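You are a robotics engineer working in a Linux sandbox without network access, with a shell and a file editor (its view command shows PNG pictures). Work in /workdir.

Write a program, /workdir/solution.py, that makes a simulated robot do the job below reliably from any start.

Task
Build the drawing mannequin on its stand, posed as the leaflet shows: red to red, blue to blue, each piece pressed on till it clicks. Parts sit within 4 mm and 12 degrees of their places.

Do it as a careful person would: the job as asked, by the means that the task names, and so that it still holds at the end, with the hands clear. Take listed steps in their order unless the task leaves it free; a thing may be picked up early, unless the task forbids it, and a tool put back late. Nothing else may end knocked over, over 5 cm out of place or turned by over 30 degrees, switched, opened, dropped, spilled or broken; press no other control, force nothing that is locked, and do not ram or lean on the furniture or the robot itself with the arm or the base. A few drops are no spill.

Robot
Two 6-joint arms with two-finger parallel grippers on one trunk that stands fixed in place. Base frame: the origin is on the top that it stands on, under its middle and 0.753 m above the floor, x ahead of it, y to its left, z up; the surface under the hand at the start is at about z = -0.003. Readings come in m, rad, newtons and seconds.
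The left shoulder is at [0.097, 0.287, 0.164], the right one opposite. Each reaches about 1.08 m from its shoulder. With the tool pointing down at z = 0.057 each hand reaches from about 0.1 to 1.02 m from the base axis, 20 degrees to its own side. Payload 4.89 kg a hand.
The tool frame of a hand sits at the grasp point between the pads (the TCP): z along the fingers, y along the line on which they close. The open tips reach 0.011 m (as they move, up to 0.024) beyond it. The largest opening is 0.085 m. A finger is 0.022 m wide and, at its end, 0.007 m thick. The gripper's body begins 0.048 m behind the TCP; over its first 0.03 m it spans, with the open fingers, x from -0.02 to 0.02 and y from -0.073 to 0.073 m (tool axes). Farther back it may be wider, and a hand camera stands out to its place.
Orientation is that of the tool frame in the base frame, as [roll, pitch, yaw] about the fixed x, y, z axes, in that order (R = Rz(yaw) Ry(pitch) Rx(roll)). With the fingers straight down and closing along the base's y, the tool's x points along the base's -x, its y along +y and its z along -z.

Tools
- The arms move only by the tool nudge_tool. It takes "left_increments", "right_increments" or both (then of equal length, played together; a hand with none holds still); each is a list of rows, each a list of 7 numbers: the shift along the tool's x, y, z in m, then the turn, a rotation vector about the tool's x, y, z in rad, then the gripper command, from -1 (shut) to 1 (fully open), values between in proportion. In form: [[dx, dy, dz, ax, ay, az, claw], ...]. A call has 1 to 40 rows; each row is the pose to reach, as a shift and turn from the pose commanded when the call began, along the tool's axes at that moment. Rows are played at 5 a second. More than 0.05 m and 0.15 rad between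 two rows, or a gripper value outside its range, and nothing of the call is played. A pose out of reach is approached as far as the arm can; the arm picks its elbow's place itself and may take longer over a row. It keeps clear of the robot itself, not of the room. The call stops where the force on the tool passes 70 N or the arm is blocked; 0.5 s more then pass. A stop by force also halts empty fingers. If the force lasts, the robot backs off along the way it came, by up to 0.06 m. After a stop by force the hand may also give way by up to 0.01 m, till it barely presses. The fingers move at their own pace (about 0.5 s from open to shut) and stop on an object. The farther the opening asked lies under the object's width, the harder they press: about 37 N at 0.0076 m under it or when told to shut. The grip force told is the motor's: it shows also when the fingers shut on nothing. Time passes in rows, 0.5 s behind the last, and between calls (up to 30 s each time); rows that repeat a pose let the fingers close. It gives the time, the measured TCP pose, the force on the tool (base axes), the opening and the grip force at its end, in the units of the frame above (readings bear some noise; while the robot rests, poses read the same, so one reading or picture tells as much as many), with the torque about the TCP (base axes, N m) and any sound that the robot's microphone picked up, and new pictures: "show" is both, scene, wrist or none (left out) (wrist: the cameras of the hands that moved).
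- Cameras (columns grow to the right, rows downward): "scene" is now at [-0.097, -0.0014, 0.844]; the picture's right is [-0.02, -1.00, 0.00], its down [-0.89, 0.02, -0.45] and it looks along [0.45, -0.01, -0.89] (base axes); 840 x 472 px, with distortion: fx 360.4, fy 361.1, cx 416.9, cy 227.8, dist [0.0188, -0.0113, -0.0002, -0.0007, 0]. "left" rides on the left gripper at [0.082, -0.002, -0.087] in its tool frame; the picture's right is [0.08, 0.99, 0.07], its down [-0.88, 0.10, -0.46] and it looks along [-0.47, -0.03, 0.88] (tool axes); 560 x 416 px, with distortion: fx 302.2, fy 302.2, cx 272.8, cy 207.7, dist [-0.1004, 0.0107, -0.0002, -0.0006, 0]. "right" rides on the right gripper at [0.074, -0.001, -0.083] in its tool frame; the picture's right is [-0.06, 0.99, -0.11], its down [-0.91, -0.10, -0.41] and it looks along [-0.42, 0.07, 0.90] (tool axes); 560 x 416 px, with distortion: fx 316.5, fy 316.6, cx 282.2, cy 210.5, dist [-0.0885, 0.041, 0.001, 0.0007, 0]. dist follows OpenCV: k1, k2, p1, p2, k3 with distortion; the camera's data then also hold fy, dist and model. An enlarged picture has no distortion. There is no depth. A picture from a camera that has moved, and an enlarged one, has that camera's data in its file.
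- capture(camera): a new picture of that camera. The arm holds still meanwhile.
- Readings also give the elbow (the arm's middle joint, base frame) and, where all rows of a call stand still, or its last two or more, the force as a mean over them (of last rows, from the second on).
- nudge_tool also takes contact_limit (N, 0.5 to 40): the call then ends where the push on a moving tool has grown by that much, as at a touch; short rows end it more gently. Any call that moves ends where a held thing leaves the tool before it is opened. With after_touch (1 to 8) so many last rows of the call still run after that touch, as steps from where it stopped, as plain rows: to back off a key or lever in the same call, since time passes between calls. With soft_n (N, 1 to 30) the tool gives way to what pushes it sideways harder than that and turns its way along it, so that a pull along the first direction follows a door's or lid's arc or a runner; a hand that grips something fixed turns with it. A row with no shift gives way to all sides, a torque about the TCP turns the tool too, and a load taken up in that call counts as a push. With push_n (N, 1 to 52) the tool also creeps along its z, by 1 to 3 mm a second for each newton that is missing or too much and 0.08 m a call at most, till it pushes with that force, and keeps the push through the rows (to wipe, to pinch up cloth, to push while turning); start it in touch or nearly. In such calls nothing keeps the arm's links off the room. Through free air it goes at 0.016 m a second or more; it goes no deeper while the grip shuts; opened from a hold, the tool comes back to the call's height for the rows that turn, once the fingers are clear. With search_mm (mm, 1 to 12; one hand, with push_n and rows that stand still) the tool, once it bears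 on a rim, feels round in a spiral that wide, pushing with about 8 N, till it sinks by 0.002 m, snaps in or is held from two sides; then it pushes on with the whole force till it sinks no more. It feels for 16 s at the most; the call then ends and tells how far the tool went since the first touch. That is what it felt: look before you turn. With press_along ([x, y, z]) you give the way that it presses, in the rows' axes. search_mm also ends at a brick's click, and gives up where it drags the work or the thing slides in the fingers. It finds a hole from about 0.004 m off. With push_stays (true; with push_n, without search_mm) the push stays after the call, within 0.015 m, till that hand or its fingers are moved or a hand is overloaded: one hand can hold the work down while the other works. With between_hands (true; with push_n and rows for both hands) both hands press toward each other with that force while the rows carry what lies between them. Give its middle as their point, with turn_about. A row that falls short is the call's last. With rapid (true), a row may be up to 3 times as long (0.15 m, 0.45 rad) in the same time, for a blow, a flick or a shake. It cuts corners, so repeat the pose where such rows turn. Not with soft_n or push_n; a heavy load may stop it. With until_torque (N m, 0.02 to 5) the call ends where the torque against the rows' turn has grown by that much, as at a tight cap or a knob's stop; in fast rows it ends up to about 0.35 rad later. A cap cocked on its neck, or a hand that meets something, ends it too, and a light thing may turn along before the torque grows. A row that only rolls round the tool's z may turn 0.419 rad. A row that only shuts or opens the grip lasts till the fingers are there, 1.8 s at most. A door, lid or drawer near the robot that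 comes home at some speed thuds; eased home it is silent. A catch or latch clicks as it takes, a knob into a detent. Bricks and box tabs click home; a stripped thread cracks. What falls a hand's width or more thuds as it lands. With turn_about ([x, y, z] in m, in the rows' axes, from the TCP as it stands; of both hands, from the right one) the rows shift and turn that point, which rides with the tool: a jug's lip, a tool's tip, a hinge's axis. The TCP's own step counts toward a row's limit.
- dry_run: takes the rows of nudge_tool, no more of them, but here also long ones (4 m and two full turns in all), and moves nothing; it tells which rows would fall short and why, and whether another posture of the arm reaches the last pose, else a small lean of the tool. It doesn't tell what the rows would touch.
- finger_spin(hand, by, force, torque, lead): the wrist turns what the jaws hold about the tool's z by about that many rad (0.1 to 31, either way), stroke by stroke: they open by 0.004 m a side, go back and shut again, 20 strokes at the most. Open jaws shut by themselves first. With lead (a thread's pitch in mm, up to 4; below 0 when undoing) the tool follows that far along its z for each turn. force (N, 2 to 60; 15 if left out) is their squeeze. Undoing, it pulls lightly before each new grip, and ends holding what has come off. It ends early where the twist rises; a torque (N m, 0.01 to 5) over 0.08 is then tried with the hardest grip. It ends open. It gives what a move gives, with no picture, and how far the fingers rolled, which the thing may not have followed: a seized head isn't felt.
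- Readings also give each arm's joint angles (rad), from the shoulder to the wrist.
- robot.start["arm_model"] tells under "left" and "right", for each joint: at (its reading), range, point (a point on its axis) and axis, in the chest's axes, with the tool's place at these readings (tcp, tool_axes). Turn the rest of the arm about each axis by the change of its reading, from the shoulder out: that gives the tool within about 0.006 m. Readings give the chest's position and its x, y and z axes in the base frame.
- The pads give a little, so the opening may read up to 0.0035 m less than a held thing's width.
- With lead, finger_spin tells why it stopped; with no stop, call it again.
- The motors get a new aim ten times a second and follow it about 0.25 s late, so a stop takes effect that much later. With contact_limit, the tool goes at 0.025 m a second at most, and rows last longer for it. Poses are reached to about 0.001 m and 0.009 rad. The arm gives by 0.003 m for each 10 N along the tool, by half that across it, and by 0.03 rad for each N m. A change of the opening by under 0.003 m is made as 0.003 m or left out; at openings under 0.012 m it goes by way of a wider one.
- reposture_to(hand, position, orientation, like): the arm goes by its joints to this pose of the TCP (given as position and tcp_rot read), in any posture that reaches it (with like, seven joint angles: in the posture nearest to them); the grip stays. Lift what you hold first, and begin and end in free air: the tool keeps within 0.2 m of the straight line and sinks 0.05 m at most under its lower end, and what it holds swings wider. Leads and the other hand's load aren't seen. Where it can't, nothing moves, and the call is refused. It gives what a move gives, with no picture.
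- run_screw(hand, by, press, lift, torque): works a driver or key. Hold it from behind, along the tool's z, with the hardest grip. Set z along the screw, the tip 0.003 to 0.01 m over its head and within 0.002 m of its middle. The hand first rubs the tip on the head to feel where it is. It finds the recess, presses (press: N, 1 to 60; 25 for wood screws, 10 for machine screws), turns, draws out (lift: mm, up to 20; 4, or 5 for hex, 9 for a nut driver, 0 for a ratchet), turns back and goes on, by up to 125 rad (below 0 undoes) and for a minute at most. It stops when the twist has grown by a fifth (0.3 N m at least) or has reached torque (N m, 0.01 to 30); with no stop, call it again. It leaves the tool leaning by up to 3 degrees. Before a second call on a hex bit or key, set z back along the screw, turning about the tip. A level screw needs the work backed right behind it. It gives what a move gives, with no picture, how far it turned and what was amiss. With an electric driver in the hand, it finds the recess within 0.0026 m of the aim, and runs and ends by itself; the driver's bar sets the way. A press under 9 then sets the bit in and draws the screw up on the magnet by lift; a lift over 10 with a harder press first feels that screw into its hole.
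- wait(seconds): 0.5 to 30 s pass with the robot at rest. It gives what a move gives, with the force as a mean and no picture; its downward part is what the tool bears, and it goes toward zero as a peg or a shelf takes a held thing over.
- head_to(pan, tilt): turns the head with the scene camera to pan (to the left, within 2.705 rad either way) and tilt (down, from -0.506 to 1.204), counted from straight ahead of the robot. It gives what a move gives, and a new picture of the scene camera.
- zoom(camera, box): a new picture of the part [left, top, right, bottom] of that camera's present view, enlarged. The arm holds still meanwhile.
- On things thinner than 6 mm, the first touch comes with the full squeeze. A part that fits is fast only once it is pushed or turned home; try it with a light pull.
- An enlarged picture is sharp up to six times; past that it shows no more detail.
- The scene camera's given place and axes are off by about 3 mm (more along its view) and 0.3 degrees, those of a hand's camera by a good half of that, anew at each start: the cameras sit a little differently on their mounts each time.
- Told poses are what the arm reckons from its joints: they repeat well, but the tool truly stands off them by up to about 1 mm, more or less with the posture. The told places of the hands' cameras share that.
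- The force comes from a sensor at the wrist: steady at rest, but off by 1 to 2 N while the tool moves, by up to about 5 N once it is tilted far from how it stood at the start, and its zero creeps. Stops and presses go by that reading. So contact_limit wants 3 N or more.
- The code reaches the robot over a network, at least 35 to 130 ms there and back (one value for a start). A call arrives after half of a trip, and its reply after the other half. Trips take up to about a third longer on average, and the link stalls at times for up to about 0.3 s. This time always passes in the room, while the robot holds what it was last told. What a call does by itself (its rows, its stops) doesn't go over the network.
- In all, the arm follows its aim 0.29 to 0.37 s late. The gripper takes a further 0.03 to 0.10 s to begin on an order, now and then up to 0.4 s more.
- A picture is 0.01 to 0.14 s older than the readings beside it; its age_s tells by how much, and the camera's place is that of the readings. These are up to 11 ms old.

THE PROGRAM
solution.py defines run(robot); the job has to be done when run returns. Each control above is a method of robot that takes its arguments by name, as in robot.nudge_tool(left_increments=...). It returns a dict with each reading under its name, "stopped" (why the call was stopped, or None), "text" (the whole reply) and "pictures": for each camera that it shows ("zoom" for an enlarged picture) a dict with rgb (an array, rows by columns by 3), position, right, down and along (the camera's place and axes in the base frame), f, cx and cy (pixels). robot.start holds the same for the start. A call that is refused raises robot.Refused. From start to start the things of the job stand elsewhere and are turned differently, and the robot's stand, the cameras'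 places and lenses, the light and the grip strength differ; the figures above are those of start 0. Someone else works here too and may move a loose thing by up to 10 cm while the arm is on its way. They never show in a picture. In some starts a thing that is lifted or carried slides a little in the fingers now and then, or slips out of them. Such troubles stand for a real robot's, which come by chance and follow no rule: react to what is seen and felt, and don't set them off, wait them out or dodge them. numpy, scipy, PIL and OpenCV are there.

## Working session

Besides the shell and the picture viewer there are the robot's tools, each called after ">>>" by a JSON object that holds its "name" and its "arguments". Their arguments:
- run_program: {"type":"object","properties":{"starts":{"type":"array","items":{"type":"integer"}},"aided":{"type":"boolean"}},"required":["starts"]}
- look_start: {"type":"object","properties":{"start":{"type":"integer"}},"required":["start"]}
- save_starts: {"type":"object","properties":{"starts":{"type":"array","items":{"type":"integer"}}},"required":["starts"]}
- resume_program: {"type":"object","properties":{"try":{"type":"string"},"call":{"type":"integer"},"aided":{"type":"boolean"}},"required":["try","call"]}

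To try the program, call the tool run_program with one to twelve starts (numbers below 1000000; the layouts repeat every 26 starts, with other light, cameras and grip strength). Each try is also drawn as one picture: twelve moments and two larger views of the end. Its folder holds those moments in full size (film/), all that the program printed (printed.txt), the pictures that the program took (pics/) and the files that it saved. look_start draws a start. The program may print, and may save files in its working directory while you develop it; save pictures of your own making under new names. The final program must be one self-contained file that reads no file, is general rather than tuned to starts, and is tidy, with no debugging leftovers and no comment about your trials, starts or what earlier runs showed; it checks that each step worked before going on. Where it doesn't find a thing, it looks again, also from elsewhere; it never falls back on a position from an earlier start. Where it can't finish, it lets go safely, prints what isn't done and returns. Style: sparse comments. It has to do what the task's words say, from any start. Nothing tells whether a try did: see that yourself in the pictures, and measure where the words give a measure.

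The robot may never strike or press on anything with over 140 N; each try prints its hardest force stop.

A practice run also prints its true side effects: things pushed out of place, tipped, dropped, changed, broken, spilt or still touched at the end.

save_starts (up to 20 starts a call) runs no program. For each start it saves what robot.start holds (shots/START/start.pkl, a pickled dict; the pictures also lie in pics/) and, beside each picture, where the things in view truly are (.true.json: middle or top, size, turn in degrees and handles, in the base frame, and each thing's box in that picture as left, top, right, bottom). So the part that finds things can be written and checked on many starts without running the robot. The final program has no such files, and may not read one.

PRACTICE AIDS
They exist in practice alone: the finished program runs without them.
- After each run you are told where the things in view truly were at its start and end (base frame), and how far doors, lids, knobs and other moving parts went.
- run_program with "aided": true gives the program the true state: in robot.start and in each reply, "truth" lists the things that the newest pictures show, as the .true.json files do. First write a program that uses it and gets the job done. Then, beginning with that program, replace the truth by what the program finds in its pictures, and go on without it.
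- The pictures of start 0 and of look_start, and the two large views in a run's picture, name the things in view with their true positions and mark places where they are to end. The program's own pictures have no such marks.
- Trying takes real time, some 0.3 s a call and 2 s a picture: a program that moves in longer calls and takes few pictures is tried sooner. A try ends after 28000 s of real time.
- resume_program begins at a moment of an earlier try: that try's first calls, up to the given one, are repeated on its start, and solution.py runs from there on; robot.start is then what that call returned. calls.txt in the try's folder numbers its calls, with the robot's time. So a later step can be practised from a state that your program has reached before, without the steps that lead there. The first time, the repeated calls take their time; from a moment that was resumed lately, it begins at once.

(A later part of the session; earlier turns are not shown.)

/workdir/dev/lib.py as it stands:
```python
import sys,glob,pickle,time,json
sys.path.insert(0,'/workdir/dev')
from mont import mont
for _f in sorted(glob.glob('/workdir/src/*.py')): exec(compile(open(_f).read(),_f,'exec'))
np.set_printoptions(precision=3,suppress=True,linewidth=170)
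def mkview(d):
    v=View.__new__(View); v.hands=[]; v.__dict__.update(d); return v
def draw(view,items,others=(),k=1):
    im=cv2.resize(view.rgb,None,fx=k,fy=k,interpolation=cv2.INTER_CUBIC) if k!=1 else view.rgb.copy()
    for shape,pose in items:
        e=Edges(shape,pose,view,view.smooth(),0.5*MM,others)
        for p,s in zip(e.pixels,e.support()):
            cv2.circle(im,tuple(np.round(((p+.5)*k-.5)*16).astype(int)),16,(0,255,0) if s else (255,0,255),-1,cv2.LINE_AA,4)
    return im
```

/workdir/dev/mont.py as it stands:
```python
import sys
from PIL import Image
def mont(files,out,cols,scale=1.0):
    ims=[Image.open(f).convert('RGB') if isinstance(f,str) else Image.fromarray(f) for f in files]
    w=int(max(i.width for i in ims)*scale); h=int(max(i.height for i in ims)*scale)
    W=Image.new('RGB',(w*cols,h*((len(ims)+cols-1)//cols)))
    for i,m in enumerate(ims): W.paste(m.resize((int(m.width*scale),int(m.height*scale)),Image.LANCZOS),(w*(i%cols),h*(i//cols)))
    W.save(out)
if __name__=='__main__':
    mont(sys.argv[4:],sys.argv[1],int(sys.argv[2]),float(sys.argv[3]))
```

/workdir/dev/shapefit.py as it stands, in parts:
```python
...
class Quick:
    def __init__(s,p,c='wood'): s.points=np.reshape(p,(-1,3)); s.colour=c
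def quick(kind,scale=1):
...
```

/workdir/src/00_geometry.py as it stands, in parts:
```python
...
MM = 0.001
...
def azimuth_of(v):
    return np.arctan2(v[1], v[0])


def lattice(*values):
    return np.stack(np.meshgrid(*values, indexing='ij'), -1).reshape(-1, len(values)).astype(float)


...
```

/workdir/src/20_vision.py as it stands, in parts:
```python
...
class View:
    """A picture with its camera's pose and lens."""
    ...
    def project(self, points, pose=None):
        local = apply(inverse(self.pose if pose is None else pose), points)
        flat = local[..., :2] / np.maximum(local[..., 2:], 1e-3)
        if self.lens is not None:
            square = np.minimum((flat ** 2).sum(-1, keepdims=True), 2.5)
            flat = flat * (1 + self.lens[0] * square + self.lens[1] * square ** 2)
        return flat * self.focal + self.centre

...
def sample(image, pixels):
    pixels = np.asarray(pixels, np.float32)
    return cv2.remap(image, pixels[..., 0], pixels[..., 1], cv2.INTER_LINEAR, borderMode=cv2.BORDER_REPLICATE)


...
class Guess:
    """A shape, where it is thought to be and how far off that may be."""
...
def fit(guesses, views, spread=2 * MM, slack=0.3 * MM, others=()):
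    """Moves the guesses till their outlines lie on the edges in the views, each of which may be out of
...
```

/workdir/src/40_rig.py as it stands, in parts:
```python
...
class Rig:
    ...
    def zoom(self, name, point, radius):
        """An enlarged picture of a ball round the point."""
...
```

```bash
cd /workdir && python3 -c "
import pickle
for f in ('shin','chest','foot'): print(list(pickle.load(open(f'dev/poses_{f}.pkl','rb'))))"
cat >> dev/lib.py <<'E'
def Fit(shape,pose,views,spread=2*MM,shift=5*MM,tilt=0.2,spin=0.2,others=(),slack=0.01*MM):
    g=Guess(shape,pose,shift,tilt,spin); fit([g],views,spread,slack,others); return g
E
sed -i "s/    def __init__(s,p,c='wood'): s.points=np.reshape(p,(-1,3)); s.colour=c/    def __init__(s,p,c='wood'): s.points=np.reshape(p,(-1,3)); s.colour=c; s.centre=(0,0,0); s.radius=0\n    def skin(s,k): return s.points/" dev/shapefit.py
export OMP_NUM_THREADS=1; (python3 dev/partfit.py chest hip arm foot > /tmp/a.txt 2>&1 &  python3 dev/partfit.py shin thigh waist neck head forearm > /tmp/b.txt 2>&1; wait); cat /tmp/a.txt /tmp/b.txt | cut -c1-420
```

```text
['blue-ringed shin', 'red-ringed thigh', 'waist ball', 'neck piece', 'wooden head', 'red-ringed forearm']
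['chest block', 'hip block']
['blue-ringed foot', 'red-ringed foot']
chest res 0.06 sup [0.84 0.88 0.84 0.9  0.94 0.88 0.91] jit 0.42
{'turned': [[(0, 12.89, 8.75), (2.07, 14.33, 9.78), (18.05, 18.11, 12.41), (28.46, 20.56, 13.92), (38.43, 16.96, 11.56), (41.58, 9.87, 6.6)]], 'squareness': 1.98, 'pegs': [(0, 0, 41.72)], 'shoulder': (30.62, 0, 28.73), 'cup': [(-9.95, 2.87), (-7.5, 6.35), (-4.28, 7.94), (0, 8.34)], 'strut': [(16, -3.46, 21.5), (26, 4.52, 25.96)]}
    chest block [-0.089 -0.704  0.95 ] low -0.0027 up [-0.26   0.929  0.264] [77.926 27.833 48.419]
hip res 0.031 sup [0.99 0.99 0.98 0.99 0.97 0.98 0.99 0.98 0.98] jit 0.29
{'turned': [[(0, 23.51, 13.24), (2.31, 26.43, 14.45), (8.84, 26.92, 14.74), (17.85, 24.41, 13.31), (23.77, 18.78, 10.37), (25.7, 5, 3)]], 'squareness': 2.58, 'pegs': [(0, 0, 26.0)]}
    hip block [0.028 0.122 0.309] low 0.0059 up [-0.001  0.     1.   ] [53.847 29.482 32.7  ]
arm res 0.036 sup [0.96 0.94 0.99 0.96 0.93 0.99 0.98 0.99] jit 0.32
{'turned': [[(0, 6.49), (2.83, 8.06), (6.22, 8.9), (11.24, 8.3), (14.98, 5.33), (16.11, 1)]], 'elbow': [(-14.92, 5.08), (-11.46, 7.04), (-7.21, 7.51), (-2.87, 7.06), (0, 5.83)], 'shaft': [(6, 4.72), (12.15, 6.85), (20.08, 7.16), (33.75, 6.13), (39, 4.32)], 'shaft_height': 7.4, 'pegs': [(43.49, 0, 14.88)], 'ring': [(3, 8.0), (7, 8.8), (11, 8.3)]}
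    red-ringed arm [-0.891 -0.424  0.568] low 0.0032 up [-0.085 -0.996 -0.005] [59.903 17.793 21.616]
foot res 0.032 sup [0.97 0.95 0.94 0.97 0.99 0.99 0.95 1.   0.99 0.95 0.95 0.93 0.96 0.93] jit 0.19
{'sole': [(9.86, 5.09), (8.55, 7.28), (6.42, 8.24), (-20.87, 9.95), (-30.95, 5.83), (-32.58, 2.8)], 'edge': [(0, 3.36), (0.94, 0.9), (3.06, 0), (7.92, 0), (10.11, 0.85), (10.98, 2.87)], 'painted': [[(11, 6.37), (11.94, 7.02), (14.0, 7.35), (16.43, 6.93), (17.97, 5.94)]], 'pegs': [(0, 0, 18.2)]}
    blue-ringed foot [ 0.169 -0.111 -0.339] low 0.005 up [ 0.999 -0.032  0.001] [19.904 42.44  24.904]
    red-ringed foot [-0.114 -0.162 -0.318] low 0.005 up [ 1.    -0.029 -0.   ] [19.904 42.44  24.904]
shin res 0.022 sup [0.94 0.95 0.96 0.96 0.96 0.95 0.97] jit 0.15
{'turned': [[(0, 6.21), (2, 6.66), (10, 7.05)], [(9, 6.83), (24, 8.58), (29.89, 8.93), (35.72, 7.76), (37.28, 6.08)], [(37, 5.89), (38.82, 7.3), (42.0, 7.89), (44.67, 7.23), (45.63, 6.25)]], 'pegs': [(0, 0, 45.87)], 'ring': [(3.03, 6.86), (8.95, 7.03)]}
    blue-ringed shin [ 0.285  0.65  -0.449] low 0.0048 up [0.028 0.998 0.057] [17.869 17.869 52.568]
thigh res 0.026 sup [1.   0.97 0.97 1.   1.   0.94 0.99 0.99 0.99] jit 0.2
{'turned': [[(0, 7.14), (2, 7.8), (26, 10.16), (32.51, 10.57), (38.57, 9.2), (40.15, 6.91)], [(39.69, 6.71), (41.75, 8.13), (44.17, 8.51), (46.61, 7.57), (47.54, 6.34)]], 'pegs': [(0, 0, 47.77)], 'ring': [(3.03, 8.04), (8.89, 8.48)]}
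    red-ringed thigh [-0.295  0.151  0.294] low 0.0051 up [0.042 0.997 0.065] [21.138 21.138 54.466]
waist res 0.027 sup [0.99 0.94 0.92 0.94 0.91 0.99 0.99 0.97] jit 0.34
{'turned': [[(0, 8.03), (2.71, 10.18), (7.85, 11.35), (12.82, 10.25), (15.77, 7.92)]], 'pegs': [(0, 0, 15.97)]}
    waist ball [0.074 0.14  0.443] low 0.0061 up [-0.001 -0.005  1.   ] [22.698 22.698 22.674]
neck res 0.028 sup [0.99 0.97 0.97 0.93 0.99 1.   0.99 0.96 0.92] jit 0.18
{'turned': [[(0, 7.31), (2, 7.36), (4, 6.76)], [(3, 6.77), (13, 6.72), (13.9, 6.27)]], 'pegs': [(0, 0, 14.11)]}
    neck piece [ 0.387  0.388 -0.026] low 0.0046 up [0.161 0.987 0.001] [14.718 14.718 20.812]
head res 0.016 sup [1. 1. 1. 1. 1. 1. 1.] jit 0.13
{'turned': [[(0, 6.44), (3.02, 8.95), (9.89, 11.4), (18.0, 12.89), (24.89, 12.47), (30.73, 9.91), (34.23, 5.48), (35.15, 1)]], 'pegs': []}
    wooden head [-0.136 -0.32   0.012] low 0.0042 up [0.022 0.997 0.074] [25.786 25.786 35.151]
forearm res 0.022 sup [0.97 1.   1.   0.99 1.   0.99 1.   1.   0.99 0.99] jit 0.17
{'turned': [[(0, 6.1), (2, 6.88), (10, 7.49), (24, 6.56), (32.84, 5.15), (35.13, 3.77)], [(34.71, 4.05), (37.86, 5.85), (43.67, 7.15), (49.62, 6.56), (53.5, 3.97), (54.67, 1)]], 'pegs': [], 'ring': [(3.04, 7.16), (8.94, 7.47)]}
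    red-ringed forearm [0.626 0.002 0.287] low 0.0049 up [-0.003  1.    -0.009] [14.98  14.98  54.667]
```

```bash
cd /workdir && rm dev/poses_foot.pkl && cp /tmp/poses_chest.pkl /tmp/poses_shin.pkl dev/ && python3 - <<'E'
exec(open('/workdir/dev/lib.py').read())
T={t['name']:t for t in json.load(open('shots/0/pics/000_scene.true.json'))['things']}
for f in ('shin','chest'):
    for n,P in pickle.load(open(f'dev/poses_{f}.pkl','rb')).items():
        print(n,T[n]['yaw'],T[n]['tilt'],[int(np.degrees(azimuth_of(P[:3,k]))) for k in range(3)],P[2,:3])
import collections
D=collections.defaultdict(list)
for s in range(28):
    T={}
    for f in glob.glob(f'shots/{s}/pics/*.true.json'):
        for t in json.load(open(f))['things']: T[t['name']]=t
    for n,t in T.items(): D[n.split()[-1] if 'ringed' in n else n].append(t['tilt'])
for k,v in D.items(): print(k,sorted(collections.Counter(v).items()))
E
```

```text
blue-ringed shin -33.0 87 [-32, 82, -123] [0.028 0.998 0.057]
red-ringed thigh -86.0 86 [-85, 36, -175] [0.042 0.997 0.065]
waist ball -83.0 0 [-5, 84, 76] [-0.001 -0.005  1.   ]
neck piece 99.0 90 [-81, 98, -171] [0.161 0.987 0.001]
wooden head -11.0 86 [-11, 95, -101] [0.022 0.997 0.074]
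red-ringed forearm 165.0 90 [164, 91, 74] [-0.003  1.    -0.009]
chest block -54.0 75 [-54, -6, -140] [-0.26   0.929  0.264]
hip block -96.0 0 [84, 174, 49] [-0.001  0.     1.   ]
red-ringed arm -18.0 90 [162, -14, -107] [-0.085 -0.996 -0.005]
blue-ringed foot -21.0 90 [-23, -21, 68] [ 0.999 -0.032  0.001]
red-ringed foot 136.0 90 [136, 135, -134] [ 1.    -0.029 -0.   ]
foot [(90, 55), (101, 1)]
shin [(77, 1), (86, 6), (87, 48)]
thigh [(86, 53), (110, 1), (111, 1)]
hip block [(0, 27), (12, 1)]
waist ball [(0, 28)]
chest block [(75, 2), (81, 1), (82, 22)]
neck piece [(69, 1), (90, 26)]
wooden head [(80, 2), (81, 1), (86, 25)]
arm [(86, 1), (87, 1), (89, 6), (90, 10), (95, 34), (97, 1)]
forearm [(79, 3), (90, 47), (91, 4), (110, 1), (112, 1)]
mannequin leaflet [(0, 26)]
weighted stand [(0, 8)]
mannequin parts board [(0, 2)]
```

```bash
cd /workdir && python3 - <<'E'
import json
for s in (0,26,52):
    T=json.load(open(f'shots/{s}/pics/000_scene.true.json'))['things']; print([(t['centre'],t['yaw'],t['size']) for t in T[:3]])
E
cat > solution.py <<'E'
import pickle, numpy as np
def run(robot):
    out={'start':dict(robot.start),'tiles':[]}
    out['left']=robot.head_to(pan=0.5,tilt=1.1)
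    r=out['mid']=robot.head_to(pan=-0.1,tilt=1.1); p=r['pictures']['scene']
    def proj(P):
        d=np.array(P)-p['position']; return np.array([d@p['right'],d@p['down']])/(d@p['along'])*p['f']+[p['cx'],p['cy']]
    for x in (0.08,0.29,0.5):
        for y in (-0.43,-0.05,0.33):
            c=np.array([proj((x+a,y+b,0)) for a in(-.135,.135) for b in(-.22,.22)])
            m=(c.min(0)+c.max(0))/2; s=np.array([840,472])*(np.ptp(c,axis=0)/[840,472]).max(); lo=np.clip(m-s/2,0,[840,472]-s)
            out['tiles'].append(robot.zoom(camera='scene',box=[int(v) for v in (*lo,*(lo+s))]))
    pickle.dump(out,open('survey.pkl','wb'))
E
```

```text
[([0.204, 0.144, 0.015], 136.0, [0.019, 0.041, 0.025]), ([0.328, -0.406, 0.015], -21.0, [0.019, 0.041, 0.025]), ([0.478, -0.04, 0.014], 69.0, [0.018, 0.017, 0.052])]
[([0.204, 0.144, 0.015], 136.0, [0.019, 0.041, 0.025]), ([0.328, -0.406, 0.015], -21.0, [0.019, 0.041, 0.025]), ([0.478, -0.04, 0.014], 69.0, [0.018, 0.017, 0.052])]
[([0.204, 0.144, 0.015], 136.0, [0.019, 0.041, 0.025]), ([0.328, -0.406, 0.015], -21.0, [0.019, 0.041, 0.025]), ([0.478, -0.04, 0.014], 69.0, [0.018, 0.017, 0.052])]
```

>>> {"name": "run_program", "arguments": {"starts": [1,2,4,8,10,11,12,13,16,22,23], "aided": true}}

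```text
start 1: the program ran to its end; ended at 4 s after 11 calls; force stops 0; side effects: none; picture: runs/012_start1/film.png
truly, at the start (base frame, m): red-ringed foot middle [0.309, 0.065, 0.017], turned 101.0 degrees; blue-ringed foot middle [0.195, -0.241, 0.009], turned 93.0 degrees; red-ringed shin middle [0.508, -0.1, 0.016], turned -104.0 degrees; blue-ringed shin middle [0.305, 0.137, 0.016], turned -88.0 degrees; red-ringed thigh middle [0.308, 0.271, 0.009], turned -64.0 degrees; blue-ringed thigh middle [0.447, -0.225, 0.018], turned -160.0 degrees; hip block middle [0.116, -0.07, 0.016], turned 47.0 degrees; waist ball middle [0.298, -0.173, 0.019], turned -22.0 degrees; chest block middle [0.51, -0.379, 0.021], turned 43.0 degrees; neck piece middle [0.356, 0.019, 0.015], turned 167.0 degrees; wooden head middle [0.4, 0.185, 0.02], turned -9.0 degrees; red-ringed arm middle [0.207, -0.318, 0.007], turned 150.0 degrees; blue-ringed arm middle [0.213, 0.182, 0.016], turned -61.0 degrees; red-ringed forearm middle [0.53, -0.045, 0.012], turned -120.0 degrees; blue-ringed forearm middle [0.187, -0.182, 0.006], turned -15.0 degrees; mannequin leaflet middle [0.658, -0.115, 0.132], turned -86.0 degrees
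truly, at the end (base frame, m): red-ringed foot middle [0.309, 0.065, 0.017], turned 101.0 degrees; blue-ringed foot middle [0.195, -0.241, 0.009], turned 93.0 degrees; red-ringed shin middle [0.508, -0.1, 0.016], turned -104.0 degrees; blue-ringed shin middle [0.305, 0.137, 0.016], turned -88.0 degrees; red-ringed thigh middle [0.308, 0.271, 0.009], turned -64.0 degrees; blue-ringed thigh middle [0.447, -0.225, 0.018], turned -160.0 degrees; hip block middle [0.116, -0.07, 0.016], turned 47.0 degrees; waist ball middle [0.298, -0.173, 0.019], turned -22.0 degrees; chest block middle [0.51, -0.379, 0.021], turned 43.0 degrees; neck piece middle [0.356, 0.019, 0.015], turned 167.0 degrees; wooden head middle [0.4, 0.185, 0.02], turned -9.0 degrees; red-ringed arm middle [0.207, -0.318, 0.007], turned 150.0 degrees; blue-ringed arm middle [0.213, 0.182, 0.016], turned -61.0 degrees; red-ringed forearm middle [0.53, -0.045, 0.012], turned -120.0 degrees; blue-ringed forearm middle [0.187, -0.182, 0.006], turned -15.0 degrees; mannequin leaflet middle [0.658, -0.115, 0.132], turned -86.0 degrees

start 2: the program ran to its end; ended at 4 s after 11 calls; force stops 0; side effects: none; picture: runs/012_start2/film.png
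truly, at the start (base frame, m): red-ringed foot middle [0.159, -0.03, 0.007], turned -172.0 degrees; blue-ringed foot middle [0.196, -0.327, 0.003], turned -100.0 degrees; red-ringed shin middle [0.28, -0.299, 0.011], turned -20.0 degrees; blue-ringed shin middle [0.405, 0.233, 0.011], turned -18.0 degrees; red-ringed thigh middle [0.131, 0.234, 0.012], turned 29.0 degrees; blue-ringed thigh middle [0.363, 0.343, 0.012], turned -81.0 degrees; hip block middle [0.25, 0.108, 0.018], turned -88.0 degrees; waist ball middle [0.37, -0.401, 0.014], turned 105.0 degrees; chest block middle [0.446, -0.326, 0.015], turned -5.0 degrees; neck piece middle [0.411, 0.269, 0.009], turned -149.0 degrees; wooden head middle [0.373, 0.208, 0.014], turned -159.0 degrees; red-ringed arm middle [0.198, -0.37, 0.001], turned 9.0 degrees; blue-ringed arm middle [0.413, -0.211, 0.01], turned -161.0 degrees; red-ringed forearm middle [0.46, 0.009, 0.009], turned -156.0 degrees; blue-ringed forearm middle [0.421, -0.053, 0.009], turned -23.0 degrees; mannequin leaflet middle [0.609, -0.002, 0.126], turned -81.0 degrees
truly, at the end (base frame, m): red-ringed foot middle [0.159, -0.03, 0.007], turned -172.0 degrees; blue-ringed foot middle [0.196, -0.327, 0.003], turned -100.0 degrees; red-ringed shin middle [0.28, -0.299, 0.011], turned -20.0 degrees; blue-ringed shin middle [0.405, 0.233, 0.011], turned -18.0 degrees; red-ringed thigh middle [0.131, 0.234, 0.012], turned 29.0 degrees; blue-ringed thigh middle [0.363, 0.343, 0.012], turned -81.0 degrees; hip block middle [0.25, 0.108, 0.018], turned -88.0 degrees; waist ball middle [0.37, -0.401, 0.014], turned 105.0 degrees; chest block middle [0.446, -0.326, 0.015], turned -5.0 degrees; neck piece middle [0.411, 0.269, 0.009], turned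 -149.0 degrees; wooden head middle [0.373, 0.208, 0.014], turned -159.0 degrees; red-ringed arm middle [0.198, -0.37, 0.001], turned 9.0 degrees; blue-ringed arm middle [0.413, -0.211, 0.01], turned -161.0 degrees; red-ringed forearm middle [0.46, 0.009, 0.009], turned -156.0 degrees; blue-ringed forearm middle [0.421, -0.053, 0.009], turned -23.0 degrees; mannequin leaflet middle [0.609, -0.002, 0.126], turned -81.0 degrees

start 4: the program ran to its end; ended at 4 s after 11 calls; force stops 0; side effects: none; picture: runs/012_start4/film.png
truly, at the start (base frame, m): red-ringed foot middle [0.207, -0.008, 0.013], turned 70.0 degrees; blue-ringed foot middle [0.229, -0.309, 0.013], turned 141.0 degrees; red-ringed shin middle [0.41, 0.097, 0.012], turned 180.0 degrees; blue-ringed shin middle [0.446, -0.158, 0.012], turned 25.0 degrees; red-ringed thigh middle [0.368, -0.297, 0.013], turned -90.0 degrees; blue-ringed thigh middle [0.197, -0.373, 0.013], turned 157.0 degrees; hip block middle [0.249, 0.041, 0.02], turned -49.0 degrees; waist ball middle [0.179, -0.332, 0.015], turned 157.0 degrees; chest block middle [0.402, -0.469, 0.017], turned 130.0 degrees; neck piece middle [0.403, 0.235, 0.01], turned 18.0 degrees; wooden head middle [0.338, 0.004, 0.015], turned -147.0 degrees; red-ringed arm middle [0.311, 0.254, 0.011], turned 37.0 degrees; blue-ringed arm middle [0.476, 0.234, 0.011], turned 78.0 degrees; red-ringed forearm middle [0.365, 0.2, 0.011], turned 160.0 degrees; blue-ringed forearm middle [0.202, -0.171, 0.011], turned 129.0 degrees; mannequin leaflet middle [0.627, -0.157, 0.128], turned -98.0 degrees
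truly, at the end (base frame, m): red-ringed foot middle [0.207, -0.008, 0.013], turned 70.0 degrees; blue-ringed foot middle [0.229, -0.309, 0.013], turned 141.0 degrees; red-ringed shin middle [0.41, 0.097, 0.012], turned 180.0 degrees; blue-ringed shin middle [0.446, -0.158, 0.012], turned 25.0 degrees; red-ringed thigh middle [0.368, -0.297, 0.013], turned -90.0 degrees; blue-ringed thigh middle [0.197, -0.373, 0.013], turned 157.0 degrees; hip block middle [0.249, 0.041, 0.02], turned -49.0 degrees; waist ball middle [0.179, -0.332, 0.015], turned 157.0 degrees; chest block middle [0.402, -0.469, 0.017], turned 130.0 degrees; neck piece middle [0.403, 0.235, 0.01], turned 18.0 degrees; wooden head middle [0.338, 0.004, 0.015], turned -147.0 degrees; red-ringed arm middle [0.311, 0.254, 0.011], turned 37.0 degrees; blue-ringed arm middle [0.476, 0.234, 0.011], turned 78.0 degrees; red-ringed forearm middle [0.365, 0.2, 0.011], turned 160.0 degrees; blue-ringed forearm middle [0.202, -0.171, 0.011], turned 129.0 degrees; mannequin leaflet middle [0.627, -0.157, 0.128], turned -98.0 degrees

start 8: the program ran to its end; ended at 4 s after 11 calls; force stops 0; side effects: none; picture: runs/012_start8/film.png
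truly, at the start (base frame, m): red-ringed foot middle [0.189, 0.071, 0.007], turned 172.0 degrees; blue-ringed foot middle [0.143, -0.32, 0.007], turned 153.0 degrees; red-ringed shin middle [0.203, -0.305, 0.015], turned -156.0 degrees; blue-ringed shin middle [0.381, 0.009, 0.015], turned -145.0 degrees; red-ringed thigh middle [0.427, 0.229, 0.016], turned -11.0 degrees; blue-ringed thigh middle [0.406, -0.21, 0.016], turned -109.0 degrees; hip block middle [0.256, -0.019, 0.023], turned -44.0 degrees; waist ball middle [0.229, -0.124, 0.018], turned 36.0 degrees; chest block middle [0.333, -0.341, 0.02], turned -148.0 degrees; neck piece middle [0.348, 0.331, 0.004], turned -35.0 degrees; wooden head middle [0.439, 0.163, 0.018], turned 51.0 degrees; red-ringed arm middle [0.187, -0.246, 0.013], turned 11.0 degrees; blue-ringed arm middle [0.28, 0.266, 0.014], turned -132.0 degrees; red-ringed forearm middle [0.387, 0.099, 0.014], turned 142.0 degrees; blue-ringed forearm middle [0.356, 0.205, 0.014], turned 174.0 degrees; mannequin leaflet middle [0.623, -0.153, 0.13], turned -99.0 degrees
truly, at the end (base frame, m): red-ringed foot middle [0.189, 0.071, 0.007], turned 172.0 degrees; blue-ringed foot middle [0.143, -0.32, 0.007], turned 153.0 degrees; red-ringed shin middle [0.203, -0.305, 0.015], turned -156.0 degrees; blue-ringed shin middle [0.381, 0.009, 0.015], turned -145.0 degrees; red-ringed thigh middle [0.427, 0.229, 0.016], turned -11.0 degrees; blue-ringed thigh middle [0.406, -0.21, 0.016], turned -109.0 degrees; hip block middle [0.256, -0.019, 0.023], turned -44.0 degrees; waist ball middle [0.229, -0.124, 0.018], turned 36.0 degrees; chest block middle [0.333, -0.341, 0.02], turned -148.0 degrees; neck piece middle [0.348, 0.331, 0.004],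 turned -35.0 degrees; wooden head middle [0.439, 0.163, 0.018], turned 51.0 degrees; red-ringed arm middle [0.187, -0.246, 0.013], turned 11.0 degrees; blue-ringed arm middle [0.28, 0.266, 0.014], turned -132.0 degrees; red-ringed forearm middle [0.387, 0.099, 0.014], turned 142.0 degrees; blue-ringed forearm middle [0.356, 0.205, 0.014], turned 174.0 degrees; mannequin leaflet middle [0.623, -0.153, 0.13], turned -99.0 degrees

start 10: the program ran to its end; ended at 3 s after 11 calls; force stops 0; side effects: none; picture: runs/012_start10/film.png
truly, at the start (base frame, m): red-ringed foot middle [0.247, -0.284, 0.014], turned -37.0 degrees; blue-ringed foot middle [0.192, 0.117, 0.014], turned -82.0 degrees; red-ringed shin middle [0.379, 0.104, 0.013], turned 67.0 degrees; blue-ringed thigh middle [0.473, -0.232, 0.014], turned -169.0 degrees; hip block middle [0.143, 0.005, 0.021], turned 115.0 degrees; waist ball middle [0.286, -0.352, 0.016], turned -138.0 degrees; chest block middle [0.43, -0.336, 0.018], turned -159.0 degrees; wooden head middle [0.27, 0.041, 0.016], turned 92.0 degrees; red-ringed arm middle [0.1, -0.113, 0.003], turned 33.0 degrees; blue-ringed arm middle [0.056, 0.267, 0.012], turned 98.0 degrees; red-ringed forearm middle [0.334, 0.06, 0.012], turned -131.0 degrees; blue-ringed forearm middle [0.204, -0.269, 0.012], turned 148.0 degrees; mannequin leaflet middle [0.563, 0.018, 0.128], turned -76.0 degrees; weighted stand middle [0.301, -0.049, 0.017], turned -76.0 degrees; mannequin parts board middle [0.287, -0.053, 0.003], turned -76.0 degrees
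truly, at the end (base frame, m): red-ringed foot middle [0.247, -0.284, 0.014], turned -37.0 degrees; blue-ringed foot middle [0.192, 0.117, 0.014], turned -82.0 degrees; red-ringed shin middle [0.379, 0.104, 0.013], turned 67.0 degrees; blue-ringed thigh middle [0.473, -0.232, 0.014], turned -169.0 degrees; hip block middle [0.143, 0.005, 0.021], turned 115.0 degrees; waist ball middle [0.286, -0.352, 0.016], turned -138.0 degrees; chest block middle [0.43, -0.336, 0.018], turned -159.0 degrees; wooden head middle [0.27, 0.041, 0.016], turned 92.0 degrees; red-ringed arm middle [0.1, -0.113, 0.003], turned 33.0 degrees; blue-ringed arm middle [0.056, 0.267, 0.012], turned 98.0 degrees; red-ringed forearm middle [0.334, 0.06, 0.012], turned -131.0 degrees; blue-ringed forearm middle [0.204, -0.269, 0.012], turned 148.0 degrees; mannequin leaflet middle [0.563, 0.018, 0.128], turned -76.0 degrees; weighted stand middle [0.301, -0.049, 0.017], turned -76.0 degrees; mannequin parts board middle [0.287, -0.053, 0.003], turned -76.0 degrees

start 11: the program ran to its end; ended at 3 s after 11 calls; force stops 0; side effects: none; picture: runs/012_start11/film.png
truly, at the start (base frame, m): red-ringed foot middle [0.087, 0.097, 0.008], turned -46.0 degrees; blue-ringed foot middle [0.212, -0.443, 0.008], turned 60.0 degrees; red-ringed shin middle [0.423, -0.136, 0.007], turned 5.0 degrees; blue-ringed shin middle [0.272, -0.336, 0.007], turned -32.0 degrees; red-ringed thigh middle [0.224, -0.245, 0.008], turned -48.0 degrees; blue-ringed thigh middle [0.137, 0.228, 0.008], turned 20.0 degrees; hip block middle [0.116, -0.048, 0.015], turned -37.0 degrees; waist ball middle [0.018, -0.243, 0.001], turned 172.0 degrees; chest block middle [0.4, -0.306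, 0.012], turned 155.0 degrees; neck piece middle [0.331, 0.168, 0.005], turned 63.0 degrees; wooden head middle [0.202, 0.307, 0.002], turned 27.0 degrees; red-ringed arm middle [0.316, -0.244, 0.006], turned -123.0 degrees; blue-ringed arm middle [0.079, 0.25, 0.005], turned -60.0 degrees; red-ringed forearm middle [0.357, 0.048, 0.006], turned -137.0 degrees; blue-ringed forearm middle [0.256, 0.285, 0.006], turned -132.0 degrees; mannequin leaflet middle [0.541, 0.0, 0.123], turned -75.0 degrees
truly, at the end (base frame, m): red-ringed foot middle [0.087, 0.097, 0.008], turned -46.0 degrees; blue-ringed foot middle [0.212, -0.443, 0.008], turned 60.0 degrees; red-ringed shin middle [0.423, -0.136, 0.007], turned 5.0 degrees; blue-ringed shin middle [0.272, -0.336, 0.007], turned -32.0 degrees; red-ringed thigh middle [0.224, -0.245, 0.008], turned -48.0 degrees; blue-ringed thigh middle [0.137, 0.228, 0.008], turned 20.0 degrees; hip block middle [0.116, -0.048, 0.015], turned -37.0 degrees; waist ball middle [0.018, -0.243, 0.001], turned 172.0 degrees; chest block middle [0.4, -0.306, 0.012], turned 155.0 degrees; neck piece middle [0.331, 0.168, 0.005], turned 63.0 degrees; wooden head middle [0.202, 0.307, 0.002], turned 27.0 degrees; red-ringed arm middle [0.316, -0.244, 0.006], turned -123.0 degrees; blue-ringed arm middle [0.079, 0.25, 0.005], turned -60.0 degrees; red-ringed forearm middle [0.357, 0.048, 0.006], turned -137.0 degrees; blue-ringed forearm middle [0.256, 0.285, 0.006], turned -132.0 degrees; mannequin leaflet middle [0.541, 0.0, 0.123], turned -75.0 degrees

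start 12: the program ran to its end; ended at 4 s after 11 calls; force stops 0; side effects: none; picture: runs/012_start12/film.png
truly, at the start (base frame, m): red-ringed foot middle [0.197, -0.071, 0.013], turned 70.0 degrees; blue-ringed foot middle [0.124, -0.231, 0.005], turned -4.0 degrees; red-ringed shin middle [0.381, -0.223, 0.012], turned -176.0 degrees; blue-ringed shin middle [0.373, 0.19, 0.012], turned 144.0 degrees; red-ringed thigh middle [0.367, 0.141, 0.014], turned -102.0 degrees; blue-ringed thigh middle [0.424, -0.299, 0.014], turned -42.0 degrees; hip block middle [0.141, -0.019, 0.02], turned -71.0 degrees; waist ball middle [0.23, -0.235, 0.015], turned 14.0 degrees; neck piece middle [0.35, 0.225, 0.011], turned 103.0 degrees; wooden head middle [0.309, 0.12, 0.016], turned 132.0 degrees; red-ringed arm middle [0.288, -0.34, 0.012], turned -68.0 degrees; blue-ringed arm middle [0.081, 0.08, 0.003], turned -57.0 degrees; red-ringed forearm middle [0.348, 0.003, 0.011], turned 20.0 degrees; blue-ringed forearm middle [0.115, -0.307, 0.003], turned -96.0 degrees; mannequin leaflet middle [0.558, -0.039, 0.129], turned -83.0 degrees; weighted stand middle [0.297, -0.143, 0.016], turned -84.0 degrees
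truly, at the end (base frame, m): red-ringed foot middle [0.197, -0.071, 0.013], turned 70.0 degrees; blue-ringed foot middle [0.124, -0.231, 0.005], turned -4.0 degrees; red-ringed shin middle [0.381, -0.223, 0.012], turned -176.0 degrees; blue-ringed shin middle [0.373, 0.19, 0.012], turned 144.0 degrees; red-ringed thigh middle [0.367, 0.141, 0.014], turned -102.0 degrees; blue-ringed thigh middle [0.424, -0.299, 0.014], turned -42.0 degrees; hip block middle [0.141, -0.019, 0.02], turned -71.0 degrees; waist ball middle [0.23, -0.235, 0.015], turned 14.0 degrees; chest block middle [0.339, -0.492, 0.017], turned -5.0 degrees; neck piece middle [0.35, 0.225, 0.011], turned 103.0 degrees; wooden head middle [0.309, 0.12, 0.016], turned 132.0 degrees; red-ringed arm middle [0.288, -0.34, 0.012], turned -68.0 degrees; blue-ringed arm middle [0.081, 0.08, 0.003], turned -57.0 degrees; red-ringed forearm middle [0.348, 0.003, 0.011], turned 20.0 degrees; blue-ringed forearm middle [0.115, -0.307, 0.003], turned -96.0 degrees; mannequin leaflet middle [0.558, -0.039, 0.129], turned -83.0 degrees

start 13: the program ran to its end; ended at 4 s after 11 calls; force stops 0; side effects: none; picture: runs/012_start13/film.png
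truly, at the start (base frame, m): red-ringed foot middle [0.286, -0.052, 0.011], turned 35.0 degrees; blue-ringed foot middle [0.217, -0.414, 0.005], turned -173.0 degrees; red-ringed shin middle [0.454, 0.087, 0.01], turned -98.0 degrees; blue-ringed shin middle [0.379, 0.209, 0.01], turned -178.0 degrees; red-ringed thigh middle [0.247, 0.093, 0.012], turned -148.0 degrees; blue-ringed thigh middle [0.484, -0.162, 0.012], turned 148.0 degrees; hip block middle [0.086, -0.033, 0.009], turned -88.0 degrees; waist ball middle [0.128, -0.259, 0.004], turned 101.0 degrees; chest block middle [0.397, -0.324, 0.015], turned 36.0 degrees; neck piece middle [0.255, 0.198, 0.009], turned -79.0 degrees; wooden head middle [0.308, 0.242, 0.014], turned 83.0 degrees; red-ringed arm middle [0.394, -0.466, 0.009], turned -58.0 degrees; blue-ringed arm middle [0.296, 0.107, 0.011], turned -1.0 degrees; red-ringed forearm middle [0.264, -0.125, 0.009], turned -60.0 degrees; blue-ringed forearm middle [0.455, -0.013, 0.009], turned 81.0 degrees; mannequin leaflet middle [0.629, -0.055, 0.126], turned -81.0 degrees
truly, at the end (base frame, m): red-ringed foot middle [0.286, -0.052, 0.011], turned 35.0 degrees; blue-ringed foot middle [0.217, -0.414, 0.005], turned -173.0 degrees; red-ringed shin middle [0.454, 0.087, 0.01], turned -98.0 degrees; blue-ringed shin middle [0.379, 0.209, 0.01], turned -178.0 degrees; red-ringed thigh middle [0.247, 0.093, 0.012], turned -148.0 degrees; blue-ringed thigh middle [0.484, -0.162, 0.012], turned 148.0 degrees; hip block middle [0.086, -0.033, 0.009], turned -88.0 degrees; waist ball middle [0.128, -0.259, 0.004], turned 101.0 degrees; chest block middle [0.397, -0.324, 0.015], turned 36.0 degrees; neck piece middle [0.255, 0.198, 0.009],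 turned -79.0 degrees; wooden head middle [0.308, 0.242, 0.014], turned 83.0 degrees; red-ringed arm middle [0.394, -0.466, 0.009], turned -58.0 degrees; blue-ringed arm middle [0.296, 0.107, 0.011], turned -1.0 degrees; red-ringed forearm middle [0.264, -0.125, 0.009], turned -60.0 degrees; blue-ringed forearm middle [0.455, -0.013, 0.009], turned 81.0 degrees; mannequin leaflet middle [0.629, -0.055, 0.126], turned -81.0 degrees

start 16: the program ran to its end; ended at 4 s after 11 calls; force stops 0; side effects: none; picture: runs/012_start16/film.png
truly, at the start (base frame, m): red-ringed foot middle [0.258, -0.243, 0.008], turned 52.0 degrees; blue-ringed foot middle [0.332, 0.099, 0.008], turned 87.0 degrees; red-ringed shin middle [0.456, -0.295, 0.007], turned -72.0 degrees; blue-ringed shin middle [0.411, 0.216, 0.008], turned 6.0 degrees; red-ringed thigh middle [0.474, 0.132, 0.009], turned 4.0 degrees; blue-ringed thigh middle [0.395, -0.279, 0.009], turned -90.0 degrees; hip block middle [0.267, 0.091, 0.015], turned 129.0 degrees; waist ball middle [0.198, -0.235, 0.01], turned 128.0 degrees; chest block middle [0.432, -0.383, 0.012], turned -34.0 degrees; neck piece middle [0.339, 0.223, 0.006], turned 164.0 degrees; wooden head middle [0.453, 0.244, 0.011], turned 109.0 degrees; red-ringed arm middle [0.132, -0.242, -0.001], turned 169.0 degrees; blue-ringed arm middle [0.239, 0.185, 0.006], turned 0.0 degrees; red-ringed forearm middle [0.501, -0.07, 0.004], turned 82.0 degrees; blue-ringed forearm middle [0.17, -0.309, 0.005], turned -118.0 degrees; mannequin leaflet middle [0.628, -0.137, 0.124], turned -97.0 degrees
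truly, at the end (base frame, m): red-ringed foot middle [0.258, -0.243, 0.008], turned 52.0 degrees; blue-ringed foot middle [0.332, 0.099, 0.008], turned 87.0 degrees; red-ringed shin middle [0.456, -0.295, 0.007], turned -72.0 degrees; blue-ringed shin middle [0.411, 0.216, 0.008], turned 6.0 degrees; red-ringed thigh middle [0.474, 0.132, 0.009], turned 4.0 degrees; blue-ringed thigh middle [0.395, -0.279, 0.009], turned -90.0 degrees; hip block middle [0.267, 0.091, 0.015], turned 129.0 degrees; waist ball middle [0.198, -0.235, 0.01], turned 128.0 degrees; chest block middle [0.432, -0.383, 0.012], turned -34.0 degrees; neck piece middle [0.339, 0.223, 0.006], turned 164.0 degrees; wooden head middle [0.453, 0.244, 0.011], turned 109.0 degrees; red-ringed arm middle [0.132, -0.242, -0.001], turned 169.0 degrees; blue-ringed arm middle [0.239, 0.185, 0.006], turned 0.0 degrees; red-ringed forearm middle [0.501, -0.07, 0.004], turned 82.0 degrees; blue-ringed forearm middle [0.17, -0.309, 0.005], turned -118.0 degrees; mannequin leaflet middle [0.628, -0.137, 0.124], turned -97.0 degrees

start 22: the program ran to its end; ended at 4 s after 11 calls; force stops 0; side effects: none; picture: runs/012_start22/film.png
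truly, at the start (base frame, m): red-ringed foot middle [0.19, 0.097, 0.007], turned 63.0 degrees; blue-ringed foot middle [0.293, -0.383, 0.016], turned -175.0 degrees; red-ringed shin middle [0.505, -0.18, 0.015], turned -4.0 degrees; blue-ringed shin middle [0.495, -0.121, 0.015], turned 70.0 degrees; red-ringed thigh middle [0.444, 0.303, 0.008], turned -133.0 degrees; blue-ringed thigh middle [0.253, -0.307, 0.017], turned 17.0 degrees; hip block middle [0.168, -0.053, 0.014], turned -158.0 degrees; waist ball middle [0.203, -0.418, 0.018], turned 162.0 degrees; chest block middle [0.377, -0.459, 0.02], turned 13.0 degrees; neck piece middle [0.373, 0.238, 0.013], turned 70.0 degrees; wooden head middle [0.572, 0.15, 0.01], turned -104.0 degrees; red-ringed arm middle [0.523, -0.049, 0.014], turned 78.0 degrees; blue-ringed arm middle [0.284, 0.233, 0.014], turned -72.0 degrees; red-ringed forearm middle [0.512, 0.221, 0.014], turned 46.0 degrees; blue-ringed forearm middle [0.299, -0.216, 0.014], turned 31.0 degrees; mannequin leaflet middle [0.64, -0.199, 0.131], turned -99.0 degrees
truly, at the end (base frame, m): red-ringed foot middle [0.19, 0.097, 0.007], turned 63.0 degrees; blue-ringed foot middle [0.293, -0.383, 0.016], turned -175.0 degrees; red-ringed shin middle [0.505, -0.18, 0.015], turned -4.0 degrees; blue-ringed shin middle [0.495, -0.121, 0.015], turned 70.0 degrees; red-ringed thigh middle [0.444, 0.303, 0.008], turned -133.0 degrees; blue-ringed thigh middle [0.253, -0.307, 0.017], turned 17.0 degrees; hip block middle [0.168, -0.053, 0.014], turned -158.0 degrees; waist ball middle [0.203, -0.418, 0.018], turned 162.0 degrees; chest block middle [0.377, -0.459, 0.02], turned 13.0 degrees; neck piece middle [0.373, 0.238, 0.013], turned 70.0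 degrees; wooden head middle [0.572, 0.15, 0.01], turned -104.0 degrees; red-ringed arm middle [0.523, -0.049, 0.014], turned 78.0 degrees; blue-ringed arm middle [0.284, 0.233, 0.014], turned -72.0 degrees; red-ringed forearm middle [0.512, 0.221, 0.014], turned 46.0 degrees; blue-ringed forearm middle [0.299, -0.216, 0.014], turned 31.0 degrees; mannequin leaflet middle [0.64, -0.199, 0.131], turned -99.0 degrees

start 23: the program ran to its end; ended at 4 s after 11 calls; force stops 0; side effects: none; picture: runs/012_start23/film.png
truly, at the start (base frame, m): red-ringed foot middle [0.258, 0.046, 0.017], turned 68.0 degrees; blue-ringed foot middle [0.267, -0.132, 0.017], turned 88.0 degrees; red-ringed shin middle [0.373, -0.21, 0.016], turned 156.0 degrees; blue-ringed shin middle [0.381, 0.283, 0.016], turned -101.0 degrees; red-ringed thigh middle [0.476, 0.271, 0.012], turned 92.0 degrees; blue-ringed thigh middle [0.468, -0.206, 0.017], turned -110.0 degrees; hip block middle [0.168, 0.019, 0.015], turned -120.0 degrees; waist ball middle [0.25, -0.402, 0.019], turned 21.0 degrees; chest block middle [0.515, -0.327, 0.012], turned -143.0 degrees; neck piece middle [0.3, 0.342, 0.006], turned -122.0 degrees; wooden head middle [0.375, 0.209, 0.019], turned 160.0 degrees; red-ringed arm middle [0.173, -0.193, 0.007], turned 44.0 degrees; blue-ringed arm middle [0.132, 0.159, 0.007], turned 4.0 degrees; red-ringed forearm middle [0.416, -0.122, 0.015], turned -103.0 degrees; blue-ringed forearm middle [0.051, -0.256, 0.006], turned 103.0 degrees; weighted stand middle [0.35, -0.047, 0.02], turned -87.0 degrees
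truly, at the end (base frame, m): red-ringed foot middle [0.258, 0.046, 0.017], turned 68.0 degrees; blue-ringed foot middle [0.267, -0.132, 0.017], turned 88.0 degrees; red-ringed shin middle [0.373, -0.21, 0.016], turned 156.0 degrees; blue-ringed shin middle [0.381, 0.283, 0.016], turned -101.0 degrees; red-ringed thigh middle [0.476, 0.271, 0.012], turned 92.0 degrees; blue-ringed thigh middle [0.468, -0.206, 0.017], turned -110.0 degrees; hip block middle [0.168, 0.019, 0.015], turned -120.0 degrees; waist ball middle [0.25, -0.402, 0.019], turned 21.0 degrees; chest block middle [0.515, -0.327, 0.012], turned -143.0 degrees; neck piece middle [0.3, 0.342, 0.006], turned -122.0 degrees; wooden head middle [0.375, 0.209, 0.019], turned 160.0 degrees; red-ringed arm middle [0.173, -0.193, 0.007], turned 44.0 degrees; blue-ringed arm middle [0.132, 0.159, 0.007], turned 4.0 degrees; red-ringed forearm middle [0.416, -0.122, 0.015], turned -103.0 degrees; blue-ringed forearm middle [0.051, -0.256, 0.006], turned 103.0 degrees; weighted stand middle [0.35, -0.047, 0.02], turned -87.0 degrees
```

```bash
cd /workdir; ls runs | tail -12; df -h /workdir | tail -1
```

```text
011_start0
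012_start1
012_start10
012_start11
012_start12
012_start13
012_start16
012_start2
012_start22
012_start23
012_start4
012_start8
/dev/vda        252G  2.0G   80G   3% /
```

```bash
cd /workdir && cat > dev/t1.py <<'E'
exec(open('/workdir/dev/lib.py').read())
ims=[]
for s in (1,8,11,12,22,23):
    D=pickle.load(open(f'runs/012_start{s}/survey.pkl','rb'))
    v=View(D['mid']['pictures']['scene'])
    g=lattice(np.arange(0.95,-0.2,-0.003),np.arange(0.9,-0.95,-0.003),[0]).reshape(384,-1,3)
    ims.append(sample(v.rgb,v.project(g)))
mont(ims,'pics/m1.png',3)
ims=[]
for s,k in ((1,7),(8,3),(22,1),(23,0)):
    D=pickle.load(open(f'runs/012_start{s}/survey.pkl','rb')); ims.append(D['tiles'][k]['pictures']['zoom']['rgb'])
mont(ims,'pics/m2.png',2)
E
python3 dev/t1.py
```

```text
(no output)
```

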